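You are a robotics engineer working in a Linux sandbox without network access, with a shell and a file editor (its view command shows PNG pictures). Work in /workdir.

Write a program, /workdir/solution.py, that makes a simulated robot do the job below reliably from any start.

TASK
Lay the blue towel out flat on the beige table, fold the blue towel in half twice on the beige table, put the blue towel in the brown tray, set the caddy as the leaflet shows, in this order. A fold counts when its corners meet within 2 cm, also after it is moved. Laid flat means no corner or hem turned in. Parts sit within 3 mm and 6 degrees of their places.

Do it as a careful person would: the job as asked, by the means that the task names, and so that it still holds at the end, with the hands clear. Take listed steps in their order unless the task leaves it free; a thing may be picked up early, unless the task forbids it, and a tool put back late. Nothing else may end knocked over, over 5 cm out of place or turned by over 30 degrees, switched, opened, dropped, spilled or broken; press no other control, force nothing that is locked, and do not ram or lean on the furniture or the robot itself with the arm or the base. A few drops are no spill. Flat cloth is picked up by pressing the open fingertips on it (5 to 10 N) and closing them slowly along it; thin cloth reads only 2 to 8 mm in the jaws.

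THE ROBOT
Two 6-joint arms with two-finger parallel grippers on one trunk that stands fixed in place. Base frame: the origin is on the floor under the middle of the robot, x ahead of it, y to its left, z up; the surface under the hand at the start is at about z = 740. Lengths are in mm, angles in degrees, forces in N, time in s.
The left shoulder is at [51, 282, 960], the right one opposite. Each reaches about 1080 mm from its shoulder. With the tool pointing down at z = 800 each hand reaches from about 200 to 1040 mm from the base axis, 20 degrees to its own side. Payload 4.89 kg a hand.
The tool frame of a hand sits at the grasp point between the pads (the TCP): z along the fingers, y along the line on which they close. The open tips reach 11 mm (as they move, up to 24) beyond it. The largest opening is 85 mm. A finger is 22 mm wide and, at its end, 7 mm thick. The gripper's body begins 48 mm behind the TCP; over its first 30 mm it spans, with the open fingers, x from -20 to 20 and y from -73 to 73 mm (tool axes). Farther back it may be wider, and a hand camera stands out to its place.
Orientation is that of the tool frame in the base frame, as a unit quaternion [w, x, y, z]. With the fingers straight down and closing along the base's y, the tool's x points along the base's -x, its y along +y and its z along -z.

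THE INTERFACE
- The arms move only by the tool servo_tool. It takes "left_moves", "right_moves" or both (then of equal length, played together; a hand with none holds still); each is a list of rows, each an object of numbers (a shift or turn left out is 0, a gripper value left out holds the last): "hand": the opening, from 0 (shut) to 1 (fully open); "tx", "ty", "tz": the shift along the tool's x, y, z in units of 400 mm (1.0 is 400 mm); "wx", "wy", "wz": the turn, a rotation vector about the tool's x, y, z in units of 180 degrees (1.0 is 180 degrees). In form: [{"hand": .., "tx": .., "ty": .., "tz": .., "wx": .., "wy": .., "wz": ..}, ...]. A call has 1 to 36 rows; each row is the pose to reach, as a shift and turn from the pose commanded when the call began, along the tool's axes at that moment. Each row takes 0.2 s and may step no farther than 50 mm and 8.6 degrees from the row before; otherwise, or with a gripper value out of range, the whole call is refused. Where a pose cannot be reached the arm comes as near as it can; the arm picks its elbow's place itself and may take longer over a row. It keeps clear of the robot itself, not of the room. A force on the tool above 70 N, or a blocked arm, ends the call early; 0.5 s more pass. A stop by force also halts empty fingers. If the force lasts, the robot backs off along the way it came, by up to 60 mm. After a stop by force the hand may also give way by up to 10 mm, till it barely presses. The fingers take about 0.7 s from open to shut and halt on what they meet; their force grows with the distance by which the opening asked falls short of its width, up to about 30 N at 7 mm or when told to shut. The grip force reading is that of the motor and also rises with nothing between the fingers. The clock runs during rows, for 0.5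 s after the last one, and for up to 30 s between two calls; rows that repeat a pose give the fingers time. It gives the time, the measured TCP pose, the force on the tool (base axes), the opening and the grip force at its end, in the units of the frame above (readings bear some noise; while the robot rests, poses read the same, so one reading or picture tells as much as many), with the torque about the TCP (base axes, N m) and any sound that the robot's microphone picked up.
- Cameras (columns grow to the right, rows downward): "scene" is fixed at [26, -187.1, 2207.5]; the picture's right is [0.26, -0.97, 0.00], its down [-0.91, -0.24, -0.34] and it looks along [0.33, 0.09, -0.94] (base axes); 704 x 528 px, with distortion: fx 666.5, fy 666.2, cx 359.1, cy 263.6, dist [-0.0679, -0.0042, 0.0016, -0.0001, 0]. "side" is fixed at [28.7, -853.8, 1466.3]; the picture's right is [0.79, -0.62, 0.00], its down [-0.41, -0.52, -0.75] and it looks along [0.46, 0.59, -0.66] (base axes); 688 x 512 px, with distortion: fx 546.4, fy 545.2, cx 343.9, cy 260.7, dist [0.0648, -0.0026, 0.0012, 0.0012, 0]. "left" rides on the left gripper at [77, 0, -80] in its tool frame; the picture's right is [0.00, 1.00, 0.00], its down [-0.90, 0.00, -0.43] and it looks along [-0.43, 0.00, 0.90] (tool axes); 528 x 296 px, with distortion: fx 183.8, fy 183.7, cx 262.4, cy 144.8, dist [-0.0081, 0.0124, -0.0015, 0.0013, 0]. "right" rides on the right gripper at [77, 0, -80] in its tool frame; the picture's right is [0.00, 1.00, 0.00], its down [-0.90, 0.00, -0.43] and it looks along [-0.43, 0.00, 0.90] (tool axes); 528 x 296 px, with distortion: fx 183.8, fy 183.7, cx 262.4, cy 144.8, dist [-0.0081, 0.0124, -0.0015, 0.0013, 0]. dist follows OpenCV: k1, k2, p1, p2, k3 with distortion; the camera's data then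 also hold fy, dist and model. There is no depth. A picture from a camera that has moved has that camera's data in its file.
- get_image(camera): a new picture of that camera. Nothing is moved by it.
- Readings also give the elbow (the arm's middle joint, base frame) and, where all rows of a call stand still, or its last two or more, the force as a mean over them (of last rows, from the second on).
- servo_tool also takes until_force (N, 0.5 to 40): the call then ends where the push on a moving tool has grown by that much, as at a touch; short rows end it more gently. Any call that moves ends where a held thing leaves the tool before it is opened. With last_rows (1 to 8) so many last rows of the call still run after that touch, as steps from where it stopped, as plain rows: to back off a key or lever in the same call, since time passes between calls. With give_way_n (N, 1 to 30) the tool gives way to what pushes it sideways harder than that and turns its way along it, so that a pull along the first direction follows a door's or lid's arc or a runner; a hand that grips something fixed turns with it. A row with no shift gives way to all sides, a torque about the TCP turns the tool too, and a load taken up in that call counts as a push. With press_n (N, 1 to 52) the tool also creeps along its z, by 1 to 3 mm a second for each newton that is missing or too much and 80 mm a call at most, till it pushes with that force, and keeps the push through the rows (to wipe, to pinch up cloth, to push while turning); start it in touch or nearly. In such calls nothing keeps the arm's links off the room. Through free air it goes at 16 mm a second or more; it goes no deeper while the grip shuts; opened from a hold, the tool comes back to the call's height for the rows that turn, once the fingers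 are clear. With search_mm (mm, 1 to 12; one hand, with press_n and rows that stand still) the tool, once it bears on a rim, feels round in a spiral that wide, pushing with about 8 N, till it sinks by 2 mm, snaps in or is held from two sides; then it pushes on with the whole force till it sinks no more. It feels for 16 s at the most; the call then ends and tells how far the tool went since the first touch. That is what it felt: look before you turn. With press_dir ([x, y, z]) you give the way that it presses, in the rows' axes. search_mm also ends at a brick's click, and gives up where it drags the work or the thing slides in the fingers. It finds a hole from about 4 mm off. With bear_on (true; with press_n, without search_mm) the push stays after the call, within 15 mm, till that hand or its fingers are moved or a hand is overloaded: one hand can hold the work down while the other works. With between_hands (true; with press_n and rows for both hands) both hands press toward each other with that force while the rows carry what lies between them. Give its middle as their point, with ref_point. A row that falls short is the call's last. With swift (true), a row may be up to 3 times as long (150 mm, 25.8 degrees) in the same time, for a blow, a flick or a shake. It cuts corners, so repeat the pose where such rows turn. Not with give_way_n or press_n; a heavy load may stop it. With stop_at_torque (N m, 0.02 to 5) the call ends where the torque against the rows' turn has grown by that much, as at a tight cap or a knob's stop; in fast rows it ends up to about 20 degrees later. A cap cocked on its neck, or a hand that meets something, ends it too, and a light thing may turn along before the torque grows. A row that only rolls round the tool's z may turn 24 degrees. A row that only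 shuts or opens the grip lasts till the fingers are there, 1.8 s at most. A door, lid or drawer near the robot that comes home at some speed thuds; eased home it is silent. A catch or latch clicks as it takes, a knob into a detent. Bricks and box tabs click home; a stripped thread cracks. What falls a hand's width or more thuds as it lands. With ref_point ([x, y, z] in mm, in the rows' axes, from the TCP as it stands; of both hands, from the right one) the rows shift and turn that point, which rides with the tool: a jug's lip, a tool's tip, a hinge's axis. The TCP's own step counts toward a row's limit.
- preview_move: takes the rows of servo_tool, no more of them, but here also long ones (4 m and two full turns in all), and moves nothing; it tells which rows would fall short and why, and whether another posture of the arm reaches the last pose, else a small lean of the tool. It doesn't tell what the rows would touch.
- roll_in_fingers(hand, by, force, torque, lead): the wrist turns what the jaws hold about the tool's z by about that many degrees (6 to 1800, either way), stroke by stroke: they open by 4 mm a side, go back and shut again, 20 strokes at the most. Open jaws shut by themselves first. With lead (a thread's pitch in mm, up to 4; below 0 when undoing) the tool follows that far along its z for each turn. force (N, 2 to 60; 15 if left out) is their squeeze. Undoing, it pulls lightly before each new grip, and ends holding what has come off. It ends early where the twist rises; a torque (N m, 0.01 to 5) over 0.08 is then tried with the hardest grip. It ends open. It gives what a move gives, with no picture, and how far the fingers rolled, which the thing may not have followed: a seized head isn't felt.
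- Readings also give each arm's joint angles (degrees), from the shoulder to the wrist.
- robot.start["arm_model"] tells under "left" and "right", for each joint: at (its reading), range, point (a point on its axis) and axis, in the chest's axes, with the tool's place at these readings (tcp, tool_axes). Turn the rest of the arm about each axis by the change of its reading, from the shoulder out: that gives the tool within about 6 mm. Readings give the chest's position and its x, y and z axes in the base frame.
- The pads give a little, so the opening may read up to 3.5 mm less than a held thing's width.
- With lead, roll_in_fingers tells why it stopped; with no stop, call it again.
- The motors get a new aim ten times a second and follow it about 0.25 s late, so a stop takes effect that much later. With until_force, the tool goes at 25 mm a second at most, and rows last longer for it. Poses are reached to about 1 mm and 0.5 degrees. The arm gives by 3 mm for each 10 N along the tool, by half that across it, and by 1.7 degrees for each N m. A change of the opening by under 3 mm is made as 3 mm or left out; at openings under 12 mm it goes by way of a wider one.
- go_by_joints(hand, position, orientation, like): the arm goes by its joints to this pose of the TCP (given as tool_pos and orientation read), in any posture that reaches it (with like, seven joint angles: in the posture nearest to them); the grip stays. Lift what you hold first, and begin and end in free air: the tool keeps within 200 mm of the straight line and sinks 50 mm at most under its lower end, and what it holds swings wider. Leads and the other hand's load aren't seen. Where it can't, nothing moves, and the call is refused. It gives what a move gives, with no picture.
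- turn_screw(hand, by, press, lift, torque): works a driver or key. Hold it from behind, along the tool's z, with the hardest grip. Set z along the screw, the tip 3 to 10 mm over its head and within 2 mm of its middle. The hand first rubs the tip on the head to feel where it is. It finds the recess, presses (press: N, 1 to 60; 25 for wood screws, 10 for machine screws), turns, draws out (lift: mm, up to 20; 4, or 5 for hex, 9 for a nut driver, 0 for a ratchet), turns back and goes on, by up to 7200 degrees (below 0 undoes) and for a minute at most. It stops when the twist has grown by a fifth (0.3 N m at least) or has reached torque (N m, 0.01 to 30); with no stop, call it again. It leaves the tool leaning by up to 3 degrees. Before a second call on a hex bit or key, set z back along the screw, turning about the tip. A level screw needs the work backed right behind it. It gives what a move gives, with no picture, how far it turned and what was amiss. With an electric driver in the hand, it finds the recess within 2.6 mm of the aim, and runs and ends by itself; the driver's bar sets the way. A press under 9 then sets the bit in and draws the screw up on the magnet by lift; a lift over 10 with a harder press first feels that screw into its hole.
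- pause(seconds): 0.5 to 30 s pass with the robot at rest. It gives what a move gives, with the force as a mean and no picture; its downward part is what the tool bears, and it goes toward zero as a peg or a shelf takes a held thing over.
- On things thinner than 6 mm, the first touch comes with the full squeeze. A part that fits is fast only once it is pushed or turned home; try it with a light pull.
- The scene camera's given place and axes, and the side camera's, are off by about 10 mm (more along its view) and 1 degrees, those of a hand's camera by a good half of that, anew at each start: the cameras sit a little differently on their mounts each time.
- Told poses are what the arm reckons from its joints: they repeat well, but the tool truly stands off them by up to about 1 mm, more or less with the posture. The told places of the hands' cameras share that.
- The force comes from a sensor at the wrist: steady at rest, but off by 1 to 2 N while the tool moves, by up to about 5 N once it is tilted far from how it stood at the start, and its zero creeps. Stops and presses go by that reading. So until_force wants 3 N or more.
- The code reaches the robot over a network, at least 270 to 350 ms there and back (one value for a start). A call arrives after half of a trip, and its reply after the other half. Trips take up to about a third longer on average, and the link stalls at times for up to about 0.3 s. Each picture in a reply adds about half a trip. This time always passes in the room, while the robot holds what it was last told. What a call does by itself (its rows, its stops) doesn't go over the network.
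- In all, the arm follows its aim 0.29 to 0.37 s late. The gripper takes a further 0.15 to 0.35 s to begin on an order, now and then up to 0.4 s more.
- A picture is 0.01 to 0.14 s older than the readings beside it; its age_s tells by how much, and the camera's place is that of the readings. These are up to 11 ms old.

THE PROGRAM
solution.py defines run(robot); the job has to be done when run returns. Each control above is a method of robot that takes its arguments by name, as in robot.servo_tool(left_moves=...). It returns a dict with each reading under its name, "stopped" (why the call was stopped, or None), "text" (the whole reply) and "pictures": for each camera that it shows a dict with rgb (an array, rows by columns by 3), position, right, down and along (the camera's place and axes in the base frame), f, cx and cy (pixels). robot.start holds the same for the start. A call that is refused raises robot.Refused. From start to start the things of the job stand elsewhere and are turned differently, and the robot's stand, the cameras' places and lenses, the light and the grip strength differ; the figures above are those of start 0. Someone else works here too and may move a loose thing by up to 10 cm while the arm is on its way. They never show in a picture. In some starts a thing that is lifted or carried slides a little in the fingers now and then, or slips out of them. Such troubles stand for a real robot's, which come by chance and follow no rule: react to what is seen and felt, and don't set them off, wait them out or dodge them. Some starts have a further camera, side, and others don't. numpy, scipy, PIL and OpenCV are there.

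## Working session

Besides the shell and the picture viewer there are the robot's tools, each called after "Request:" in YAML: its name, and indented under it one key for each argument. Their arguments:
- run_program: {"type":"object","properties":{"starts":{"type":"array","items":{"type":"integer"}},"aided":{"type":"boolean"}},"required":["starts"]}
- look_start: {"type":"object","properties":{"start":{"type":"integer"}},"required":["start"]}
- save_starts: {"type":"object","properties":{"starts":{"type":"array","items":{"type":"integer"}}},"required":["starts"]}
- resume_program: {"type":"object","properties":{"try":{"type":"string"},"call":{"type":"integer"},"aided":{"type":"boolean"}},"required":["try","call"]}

Start 0 reads:
time: 0.0
left_tool_pos: [657.5, 246.3, 1088.8]
left_orientation: [0.001, 0.0, 1.0, 0.001]
left_contact_force: [0.0, 0.0, 0.0]
left_torque: [0.0, 0.0, 0.0]
left_gripper_width: 85.1
left_grasp_force: 0.1
left_joint angles: [3.8, 16.0, 0.0, 79.5, 95.6, 90.1, 3.8]
left_elbow: [176.0, 405.2, 1369.0]
right_tool_pos: [629.5, -375.4, 1049.6]
right_orientation: [0.001, 0.0, 1.0, -0.001]
right_contact_force: [0.0, 0.0, 0.0]
right_torque: [0.0, 0.0, 0.0]
right_gripper_width: 85.1
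right_grasp_force: 0.1
right_joint angles: [-9.0, 9.9, 0.0, 92.9, 102.9, 90.1, -9.0]
right_elbow: [133.1, -425.0, 1379.0]
chest position: [-0.2, -0.0, 959.9]
chest axes: [[1.0, -0.0002, 0.0], [0.0002, 1.0, 0.0], [0.0, 0.0, 1.0]]
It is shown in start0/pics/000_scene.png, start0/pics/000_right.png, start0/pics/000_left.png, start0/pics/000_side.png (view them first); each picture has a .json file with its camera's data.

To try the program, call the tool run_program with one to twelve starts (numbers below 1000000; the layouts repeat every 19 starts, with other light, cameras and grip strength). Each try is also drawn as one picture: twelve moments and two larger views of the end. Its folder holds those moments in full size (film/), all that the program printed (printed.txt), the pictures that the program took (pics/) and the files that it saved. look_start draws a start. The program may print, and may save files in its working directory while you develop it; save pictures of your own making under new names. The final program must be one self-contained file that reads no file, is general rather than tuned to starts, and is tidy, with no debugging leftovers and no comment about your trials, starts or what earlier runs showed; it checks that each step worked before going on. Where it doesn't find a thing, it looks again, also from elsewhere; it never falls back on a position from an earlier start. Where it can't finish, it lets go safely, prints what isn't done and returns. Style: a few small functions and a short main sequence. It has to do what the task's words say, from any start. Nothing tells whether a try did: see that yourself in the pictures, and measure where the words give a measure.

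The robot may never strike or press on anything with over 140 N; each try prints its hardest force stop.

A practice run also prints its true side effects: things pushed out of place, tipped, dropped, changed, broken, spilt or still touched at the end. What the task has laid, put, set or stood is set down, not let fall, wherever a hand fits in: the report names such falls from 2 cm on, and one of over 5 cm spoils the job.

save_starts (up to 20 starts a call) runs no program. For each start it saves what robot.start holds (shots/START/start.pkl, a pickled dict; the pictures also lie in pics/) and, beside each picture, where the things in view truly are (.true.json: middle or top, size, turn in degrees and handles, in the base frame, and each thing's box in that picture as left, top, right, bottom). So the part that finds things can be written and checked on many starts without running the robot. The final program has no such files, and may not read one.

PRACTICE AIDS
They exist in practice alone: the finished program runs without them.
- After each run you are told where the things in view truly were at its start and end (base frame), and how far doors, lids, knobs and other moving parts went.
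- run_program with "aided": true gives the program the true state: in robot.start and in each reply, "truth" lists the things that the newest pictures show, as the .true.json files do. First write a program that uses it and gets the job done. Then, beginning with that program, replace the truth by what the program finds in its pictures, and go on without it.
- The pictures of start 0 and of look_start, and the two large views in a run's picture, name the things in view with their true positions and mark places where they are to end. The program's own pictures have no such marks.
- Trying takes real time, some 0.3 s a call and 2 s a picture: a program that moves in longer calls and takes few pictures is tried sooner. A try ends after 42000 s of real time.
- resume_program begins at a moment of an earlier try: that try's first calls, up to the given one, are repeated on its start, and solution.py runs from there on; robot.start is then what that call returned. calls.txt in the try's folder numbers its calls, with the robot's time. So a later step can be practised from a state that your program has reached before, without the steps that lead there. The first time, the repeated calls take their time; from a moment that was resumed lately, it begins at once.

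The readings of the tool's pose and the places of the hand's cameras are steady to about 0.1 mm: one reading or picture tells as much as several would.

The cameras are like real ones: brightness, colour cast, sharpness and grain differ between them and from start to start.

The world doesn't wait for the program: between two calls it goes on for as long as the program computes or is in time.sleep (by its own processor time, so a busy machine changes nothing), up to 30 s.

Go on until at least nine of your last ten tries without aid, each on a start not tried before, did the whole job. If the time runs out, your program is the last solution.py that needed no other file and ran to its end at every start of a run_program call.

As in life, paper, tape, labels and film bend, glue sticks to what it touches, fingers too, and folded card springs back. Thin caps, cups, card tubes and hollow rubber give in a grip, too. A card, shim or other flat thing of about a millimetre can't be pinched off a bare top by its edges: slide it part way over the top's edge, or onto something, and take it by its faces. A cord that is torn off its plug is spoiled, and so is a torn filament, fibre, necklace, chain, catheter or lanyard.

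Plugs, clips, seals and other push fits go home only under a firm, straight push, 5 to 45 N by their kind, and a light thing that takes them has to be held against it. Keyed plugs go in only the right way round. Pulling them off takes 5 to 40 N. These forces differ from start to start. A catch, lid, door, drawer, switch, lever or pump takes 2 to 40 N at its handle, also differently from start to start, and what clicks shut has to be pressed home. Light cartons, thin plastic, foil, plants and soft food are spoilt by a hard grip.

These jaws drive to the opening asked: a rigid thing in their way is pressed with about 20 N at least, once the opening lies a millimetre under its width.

```bash
cd /workdir; ls -laR . | head -60; nproc; free -g; python3 -c "import cv2, scipy, numpy; print(cv2.__version__, scipy.__version__, numpy.__version__)"; pip list 2>/dev/null
```

```text
.:
total 16
drwxr-xr-x  4 agent agent 4096 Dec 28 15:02 .
drwxr-xr-x 22 root  root  4096 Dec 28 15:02 ..
drwxr-xr-x  2 agent agent 4096 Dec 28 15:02 pics
drwxr-xr-x  3 agent agent 4096 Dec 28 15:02 start0

./pics:
total 8
drwxr-xr-x 2 agent agent 4096 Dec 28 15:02 .
drwxr-xr-x 4 agent agent 4096 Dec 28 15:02 ..

./start0:
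total 12
drwxr-xr-x 3 agent agent 4096 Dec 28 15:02 .
drwxr-xr-x 4 agent agent 4096 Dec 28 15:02 ..
drwxr-xr-x 2 agent agent 4096 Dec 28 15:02 pics

./start0/pics:
total 1436
drwxr-xr-x 2 agent agent   4096 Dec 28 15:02 .
drwxr-xr-x 3 agent agent   4096 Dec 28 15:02 ..
-rw-r--r-- 1 agent agent    273 Jan  1  1970 000_left.json
-rw-r--r-- 1 agent agent 223986 Jan  1  1970 000_left.png
-rw-r--r-- 1 agent agent    275 Jan  1  1970 000_right.json
-rw-r--r-- 1 agent agent 217051 Jan  1  1970 000_right.png
-rw-r--r-- 1 agent agent    276 Jan  1  1970 000_scene.json
-rw-r--r-- 1 agent agent 519193 Jan  1  1970 000_scene.png
-rw-r--r-- 1 agent agent    273 Jan  1  1970 000_side.json
-rw-r--r-- 1 agent agent 482565 Jan  1  1970 000_side.png
2
               total        used        free      shared  buff/cache   available
Mem:               3           0           3           0           0           3
Swap:              0           0           0
4.12.0 1.16.1 2.3.5
```

View /workdir/start0/pics/000_scene.png

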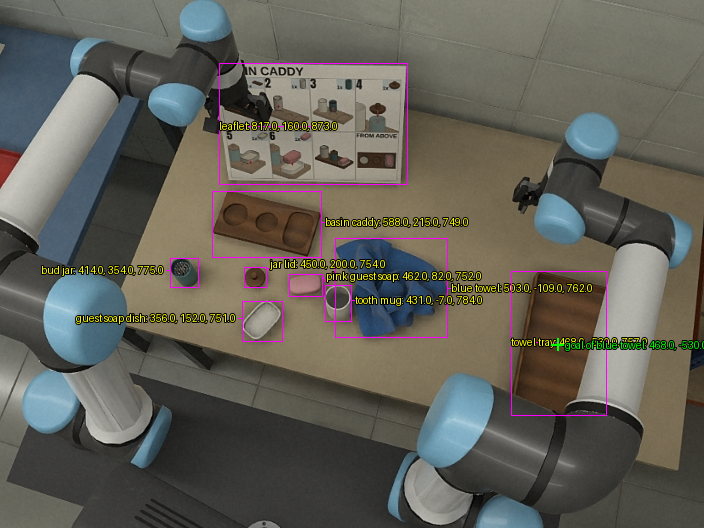

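View /workdir/start0/pics/000_side.png

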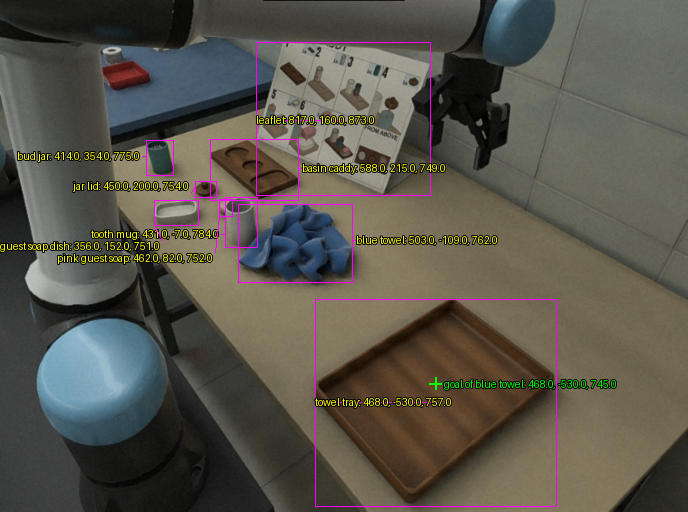

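View /workdir/start0/pics/000_left.png

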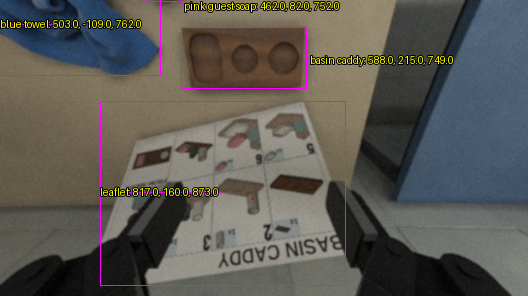

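View /workdir/start0/pics/000_right.png

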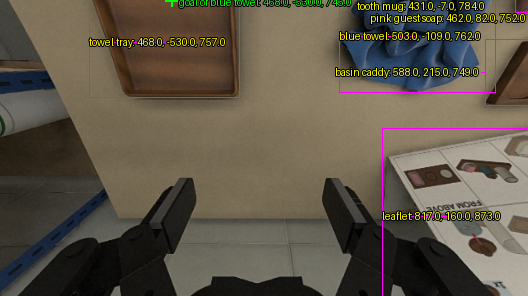

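Request:
save_starts:
  starts: [0,1,2,3,4,5,6,7,8,9,10,11,12,13,14,15,16,17,18,19]

```text
shots/0: start.pkl, pics/000_scene.true.json, pics/000_right.true.json, pics/000_left.true.json, pics/000_side.true.json
shots/1: start.pkl, pics/000_scene.true.json, pics/000_right.true.json, pics/000_left.true.json, pics/000_side.true.json
shots/2: start.pkl, pics/000_scene.true.json, pics/000_right.true.json, pics/000_left.true.json, pics/000_side.true.json
shots/3: start.pkl, pics/000_scene.true.json, pics/000_right.true.json, pics/000_left.true.json, pics/000_side.true.json
shots/4: start.pkl, pics/000_scene.true.json, pics/000_right.true.json, pics/000_left.true.json, pics/000_side.true.json
shots/5: start.pkl, pics/000_scene.true.json, pics/000_right.true.json, pics/000_left.true.json, pics/000_side.true.json
shots/6: start.pkl, pics/000_scene.true.json, pics/000_right.true.json, pics/000_left.true.json, pics/000_side.true.json
shots/7: start.pkl, pics/000_scene.true.json, pics/000_right.true.json, pics/000_left.true.json, pics/000_side.true.json
shots/8: start.pkl, pics/000_scene.true.json, pics/000_right.true.json, pics/000_left.true.json, pics/000_side.true.json
shots/9: start.pkl, pics/000_scene.true.json, pics/000_right.true.json, pics/000_left.true.json, pics/000_side.true.json
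shots/10: start.pkl, pics/000_scene.true.json, pics/000_right.true.json, pics/000_left.true.json, pics/000_side.true.json
shots/11: start.pkl, pics/000_scene.true.json, pics/000_right.true.json, pics/000_left.true.json, pics/000_side.true.json
shots/12: start.pkl, pics/000_scene.true.json, pics/000_right.true.json, pics/000_left.true.json, pics/000_side.true.json
shots/13: start.pkl, pics/000_scene.true.json, pics/000_right.true.json, pics/000_left.true.json, pics/000_side.true.json
shots/14: start.pkl, pics/000_scene.true.json, pics/000_right.true.json, pics/000_left.true.json, pics/000_side.true.json
shots/15: start.pkl, pics/000_scene.true.json, pics/000_right.true.json, pics/000_left.true.json, pics/000_side.true.json
shots/16: start.pkl, pics/000_scene.true.json, pics/000_right.true.json, pics/000_left.true.json, pics/000_side.true.json
shots/17: start.pkl, pics/000_scene.true.json, pics/000_right.true.json, pics/000_left.true.json, pics/000_side.true.json
shots/18: start.pkl, pics/000_scene.true.json, pics/000_right.true.json, pics/000_left.true.json, pics/000_side.true.json
shots/19: start.pkl, pics/000_scene.true.json, pics/000_right.true.json, pics/000_left.true.json, pics/000_side.true.json
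```

```bash
cd /workdir; cat start0/pics/*.json
```

```text
{"position": [580.1, 246.0, 1168.1], "right": [-0.0003, 1.0, 0.0021], "down": [0.9025, -0.0006, 0.4306], "along": [0.4306, 0.0021, -0.9025], "f": 183.8, "cx": 262.4, "cy": 144.8, "fy": 183.7, "dist": [-0.0081, 0.0124, -0.0015, 0.0013, 0], "model": "radial", "age_s": 0.076}{"position": [552.8, -374.9, 1129.3], "right": [-0.0007, 1.0, -0.0024], "down": [0.9025, 0.0016, 0.4305], "along": [0.4305, -0.0018, -0.9025], "f": 183.8, "cx": 262.4, "cy": 144.8, "fy": 183.7, "dist": [-0.0081, 0.0124, -0.0015, 0.0013, 0], "model": "radial", "age_s": 0.101}{"position": [26.0, -187.1, 2207.5], "right": [0.2592, -0.9658, 0.0], "down": [-0.9078, -0.2437, -0.3413], "along": [0.3297, 0.0885, -0.9399], "f": 666.5, "cx": 359.1, "cy": 263.6, "fy": 666.2, "dist": [-0.0679, -0.0042, 0.0016, -0.0001, 0], "model": "radial", "age_s": 0.091}{"position": [28.7, -853.8, 1466.3], "right": [0.7868, -0.6173, 0.0], "down": [-0.4071, -0.5188, -0.7517], "along": [0.464, 0.5914, -0.6595], "f": 546.4, "cx": 343.9, "cy": 260.7, "fy": 545.2, "dist": [0.0648, -0.0026, 0.0012, 0.0012, 0], "model": "radial", "age_s": 0.084}
```

```bash
cd /workdir; ls shots/0 shots/0/pics; cat shots/0/pics/000_scene.true.json; python3 -c "
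import pickle
s=pickle.load(open('shots/0/start.pkl','rb'))
for k,v in s.items():
    if k=='pictures':
        for c,p in v.items(): print(c,{a:(b if a!='rgb' else b.shape) for a,b in p.items()})
    else: print(k,':',v)
"
```

```text
shots/0:
pics
start.pkl

shots/0/pics:
000_left.json
000_left.png
000_left.true.json
000_right.json
000_right.png
000_right.true.json
000_scene.json
000_scene.png
000_scene.true.json
000_side.json
000_side.png
000_side.true.json
{"time_s": 0.0, "things": [{"name": "blue towel", "centre": [503.0, -109.0, 762.0], "corners": [[610.0, -84.0, 749.0], [568.0, 41.0, 744.0], [379.0, -82.0, 756.0], [526.0, -233.0, 757.0]], "top_z": 812.0, "own_corners": [[437.0, -120.0, 743.0], [548.0, -200.0, 743.0], [568.0, 41.0, 744.0], [404.0, -145.0, 783.0]], "lies_open": 0.31, "box": [335, 238, 447, 337]}, {"name": "beige table", "top": [628.0, -150.0, 740.0], "size": [1290.0, 710.0], "yaw": -90.0}, {"name": "brown tray", "top": [468.0, -530.0, 745.0], "size": [206.0, 296.0], "yaw": -90.0}, {"name": "tooth mug", "centre": [431.0, -7.0, 784.0], "size": [56.0, 56.0, 88.0], "yaw": 96.0, "tilt": 0, "foot_top_z": [740.0, 828.0], "box": [325, 285, 351, 321]}, {"name": "bud jar", "centre": [414.0, 354.0, 775.0], "size": [48.0, 48.0, 70.0], "yaw": 113.0, "tilt": 0, "foot_top_z": [740.0, 810.0], "box": [170, 258, 198, 287]}, {"name": "jar lid", "centre": [450.0, 200.0, 754.0], "size": [48.0, 48.0, 29.0], "yaw": -87.0, "tilt": 0, "foot_top_z": [740.0, 769.0], "box": [244, 267, 266, 287]}, {"name": "guest soap dish", "centre": [356.0, 152.0, 751.0], "size": [58.0, 88.0, 22.0], "yaw": 64.0, "tilt": 0, "foot_top_z": [740.0, 762.0], "box": [242, 301, 282, 341]}, {"name": "pink guest soap", "centre": [462.0, 82.0, 752.0], "size": [43.0, 73.0, 24.0], "yaw": 23.0, "tilt": 0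, "foot_top_z": [740.0, 764.0], "box": [289, 274, 322, 296]}, {"name": "leaflet", "centre": [817.0, 160.0, 873.0], "size": [420.0, 193.0, 265.0], "yaw": -77.0, "tilt": 0, "foot_top_z": [740.0, 1005.0], "box": [219, 63, 407, 184]}, {"name": "basin caddy", "centre": [588.0, 215.0, 749.0], "size": [234.0, 110.0, 18.0], "yaw": -90.0, "tilt": 0, "foot_top_z": [740.0, 758.0], "box": [212, 191, 321, 257]}, {"name": "towel tray", "centre": [468.0, -530.0, 757.0], "size": [220.0, 310.0, 35.0], "yaw": -90.0, "tilt": 0, "foot_top_z": [740.0, 775.0], "box": [511, 271, 606, 415]}]}stopped : None
text : time: 0.0
left_tool_pos: [657.5, 246.3, 1088.8]
left_orientation: [0.001, 0.0, 1.0, 0.001]
left_contact_force: [0.0, 0.0, 0.0]
left_torque: [0.0, 0.0, 0.0]
left_gripper_width: 85.1
left_grasp_force: 0.1
left_joint angles: [3.8, 16.0, 0.0, 79.5, 95.6, 90.1, 3.8]
left_elbow: [176.0, 405.2, 1369.0]
right_tool_pos: [629.5, -375.4, 1049.6]
right_orientation: [0.001, 0.0, 1.0, -0.001]
right_contact_force: [0.0, 0.0, 0.0]
right_torque: [0.0, 0.0, 0.0]
right_gripper_width: 85.1
right_grasp_force: 0.1
right_joint angles: [-9.0, 9.9, 0.0, 92.9, 102.9, 90.1, -9.0]
right_elbow: [133.1, -425.0, 1379.0]
chest position: [-0.2, -0.0, 959.9]
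chest axes: [[1.0, -0.0002, 0.0], [0.0002, 1.0, 0.0], [0.0, 0.0, 1.0]]
time : 0.0
left_tool_pos : [657.5, 246.3, 1088.8]
left_orientation : [0.001, 0.0, 1.0, 0.001]
left_contact_force : [0.0, 0.0, 0.0]
left_torque : [0.0, 0.0, 0.0]
left_gripper_width : 85.1
left_grasp_force : 0.1
left_joint angles : [3.8, 16.0, 0.0, 79.5, 95.6, 90.1, 3.8]
left_elbow : [176.0, 405.2, 1369.0]
right_tool_pos : [629.5, -375.4, 1049.6]
right_orientation : [0.001, 0.0, 1.0, -0.001]
right_contact_force : [0.0, 0.0, 0.0]
right_torque : [0.0, 0.0, 0.0]
right_gripper_width : 85.1
right_grasp_force : 0.1
right_joint angles : [-9.0, 9.9, 0.0, 92.9, 102.9, 90.1, -9.0]
right_elbow : [133.1, -425.0, 1379.0]
chest position : [-0.2, -0.0, 959.9]
chest axes : [[1.0, -0.0002, 0.0], [0.0002, 1.0, 0.0], [0.0, 0.0, 1.0]]
scene {'position': array([  26. , -187.1, 2207.5]), 'right': array([ 0.2592, -0.9658,  0.    ]), 'down': array([-0.9078, -0.2437, -0.3413]), 'along': array([ 0.3297,  0.0885, -0.9399]), 'f': 666.5, 'cx': 359.1, 'cy': 263.6, 'fy': 666.2, 'dist': array([-0.0679, -0.0042,  0.0016, -0.0001,  0.    ]), 'model': 'radial', 'age_s': 0.091, 'rgb': (528, 704, 3)}
right {'position': array([ 552.8, -374.9, 1129.3]), 'right': array([-7.0e-04,  1.0e+00, -2.4e-03]), 'down': array([0.9025, 0.0016, 0.4305]), 'along': array([ 0.4305, -0.0018, -0.9025]), 'f': 183.8, 'cx': 262.4, 'cy': 144.8, 'fy': 183.7, 'dist': array([-0.0081,  0.0124, -0.0015,  0.0013,  0.    ]), 'model': 'radial', 'age_s': 0.101, 'rgb': (296, 528, 3)}
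left {'position': array([ 580.1,  246. , 1168.1]), 'right': array([-3.0e-04,  1.0e+00,  2.1e-03]), 'down': array([ 9.025e-01, -6.000e-04,  4.306e-01]), 'along': array([ 0.4306,  0.0021, -0.9025]), 'f': 183.8, 'cx': 262.4, 'cy': 144.8, 'fy': 183.7, 'dist': array([-0.0081,  0.0124, -0.0015,  0.0013,  0.    ]), 'model': 'radial', 'age_s': 0.076, 'rgb': (296, 528, 3)}
side {'position': array([  28.7, -853.8, 1466.3]), 'right': array([ 0.7868, -0.6173,  0.    ]), 'down': array([-0.4071, -0.5188, -0.7517]), 'along': array([ 0.464 ,  0.5914, -0.6595]), 'f': 546.4, 'cx': 343.9, 'cy': 260.7, 'fy': 545.2, 'dist': array([ 0.0648, -0.0026,  0.0012,  0.0012,  0.    ]), 'model': 'radial', 'age_s': 0.084, 'rgb': (512, 688, 3)}
arm_model : {'left': {'at': [3.82, 16.0, 0.0, 79.54, 95.58, 90.11, 3.8], 'range': [[-170.0, 170.0], [-95.0, 112.0], [0.0, 0.0], [2.0, 164.0], [-66.0, 273.0], [-170.0, 170.0], [-175.0, 175.0]], 'point': [[60.0, 420.0, 0.0], [50.8, 282.3, 0.0], [50.8, 282.3, 0.0], [176.4, 405.2, 408.5], [565.7, 379.2, 370.7], [557.3, 252.5, 370.7], [657.1, 246.0, 270.8]], 'axis': [[0.0, 0.0, -1.0], [0.0666, 0.9978, 0.0], [0.0, 0.0, 0.0], [0.0666, 0.9978, 0.0], [-0.0666, -0.9978, 0.0], [0.9978, -0.0666, 0.0008], [-0.0009, -0.0018, 1.0]], 'slides': [False, False, False, False, False, False, False], 'tcp': [657.2, 246.3, 128.8], 'tool_axes': [[-1.0, 0.0004, -0.0009], [0.0004, 1.0, 0.0018], [0.0009, 0.0018, -1.0]]}, 'right': {'at': [-9.01, 9.91, 0.0, 92.94, 102.93, 90.13, -9.0], 'range': [[-170.0, 170.0], [-95.0, 112.0], [0.0, 0.0], [2.0, 164.0], [-66.0, 273.0], [-170.0, 170.0], [-175.0, 175.0]], 'point': [[60.0, -420.0, 0.0], [81.6, -283.7, 0.0], [81.6, -283.7, 0.0], [133.3, -424.5, 418.7], [510.8, -484.4, 331.5], [530.7, -358.9, 331.5], [629.6, -374.8, 231.6]], 'axis': [[0.0, 0.0, 1.0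], [0.1565, 0.9877, 0.0], [0.0, 0.0, 0.0], [0.1565, 0.9877, 0.0], [-0.1565, -0.9877, 0.0], [-0.9877, 0.1565, -0.0014], [0.001, -0.0025, -1.0]], 'slides': [False, False, False, False, False, False, False], 'tcp': [629.7, -375.2, 89.6], 'tool_axes': [[-1.0, 0.0001, -0.001], [0.0001, 1.0, -0.0025], [0.001, -0.0025, -1.0]]}}
```

```bash
cd /workdir; mkdir -p v; python3 -c "
import pickle,cv2,numpy as np
ims=[]
for i in range(20):
    s=pickle.load(open(f'shots/{i}/start.pkl','rb'))
    im=s['pictures']['scene']['rgb'][:,:,::-1].copy()
    print(i,im.shape,list(s['pictures']),s['pictures']['scene']['position'],s['pictures']['scene']['f'], s['pictures']['left']['rgb'].shape, s['pictures']['left']['f'])
    im=cv2.resize(im,(704,528))
    cv2.putText(im,str(i),(10,40),0,1.3,(0,255,255),2)
    ims.append(im)
for k in range(5):
    a=ims[4*k:4*k+4]
    cv2.imwrite(f'v/m{k}.png',np.vstack([np.hstack(a[:2]),np.hstack(a[2:])]))
"
```

```text
0 (528, 704, 3) ['scene', 'right', 'left', 'side'] [  26.  -187.1 2207.5] 666.5 (296, 528, 3) 183.8
1 (528, 704, 3) ['scene', 'right', 'left', 'side'] [ 363.1 -190.9 1887.2] 554.7 (296, 528, 3) 183.8
2 (528, 704, 3) ['scene', 'right', 'left', 'side'] [ 155.5  112.5 1914.2] 567.1 (296, 528, 3) 183.8
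3 (528, 704, 3) ['scene', 'right', 'left', 'side'] [ 298.7 -334.5 1936.1] 472.6 (296, 528, 3) 183.8
4 (528, 704, 3) ['scene', 'right', 'left', 'side'] [ 159.7  487.  1926.8] 594.7 (296, 528, 3) 183.8
5 (528, 704, 3) ['scene', 'right', 'left', 'side'] [ 723.  -110.5 1954.8] 445.6 (296, 528, 3) 183.8
6 (528, 704, 3) ['scene', 'right', 'left', 'side'] [ 453.1 -369.4 1870.3] 446.0 (296, 528, 3) 183.8
7 (528, 704, 3) ['scene', 'right', 'left', 'side'] [ 372.8 -374.3 2205.7] 565.9 (296, 528, 3) 183.8
8 (528, 704, 3) ['scene', 'right', 'left', 'side'] [ 143.8 -161.6 1960.9] 666.5 (296, 528, 3) 183.8
9 (528, 704, 3) ['scene', 'right', 'left', 'side'] [ 612.  -414.3 2253.4] 616.4 (296, 528, 3) 183.8
10 (528, 704, 3) ['scene', 'right', 'left', 'side'] [  88.3   27.  1861.3] 547.6 (296, 528, 3) 183.8
11 (528, 704, 3) ['scene', 'right', 'left', 'side'] [ 280.4   63.6 1925.2] 607.3 (296, 528, 3) 183.8
12 (528, 704, 3) ['scene', 'right', 'left', 'side'] [ 488.7 -113.3 1898.8] 516.1 (296, 528, 3) 183.8
13 (528, 704, 3) ['scene', 'right', 'left', 'side'] [ 310.2  -30.3 1933.6] 495.2 (296, 528, 3) 183.8
14 (528, 704, 3) ['scene', 'right', 'left', 'side'] [  39.9   87.9 2183.9] 666.5 (296, 528, 3) 183.8
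15 (528, 704, 3) ['scene', 'right', 'left', 'side'] [ 512.2  -76.7 1905.1] 503.4 (296, 528, 3) 183.8
16 (528, 704, 3) ['scene', 'right', 'left', 'side'] [ 214.6  -74.3 1908.6] 563.1 (296, 528, 3) 183.8
17 (528, 704, 3) ['scene', 'right', 'left', 'side'] [ 576.4 -137.1 1914.7] 590.2 (296, 528, 3) 183.8
18 (528, 704, 3) ['scene', 'right', 'left', 'side'] [ 580.9   28.2 1916.8] 494.5 (296, 528, 3) 183.8
19 (528, 704, 3) ['scene', 'right', 'left', 'side'] [  91.8  -72.2 1859.6] 535.4 (296, 528, 3) 183.8
```

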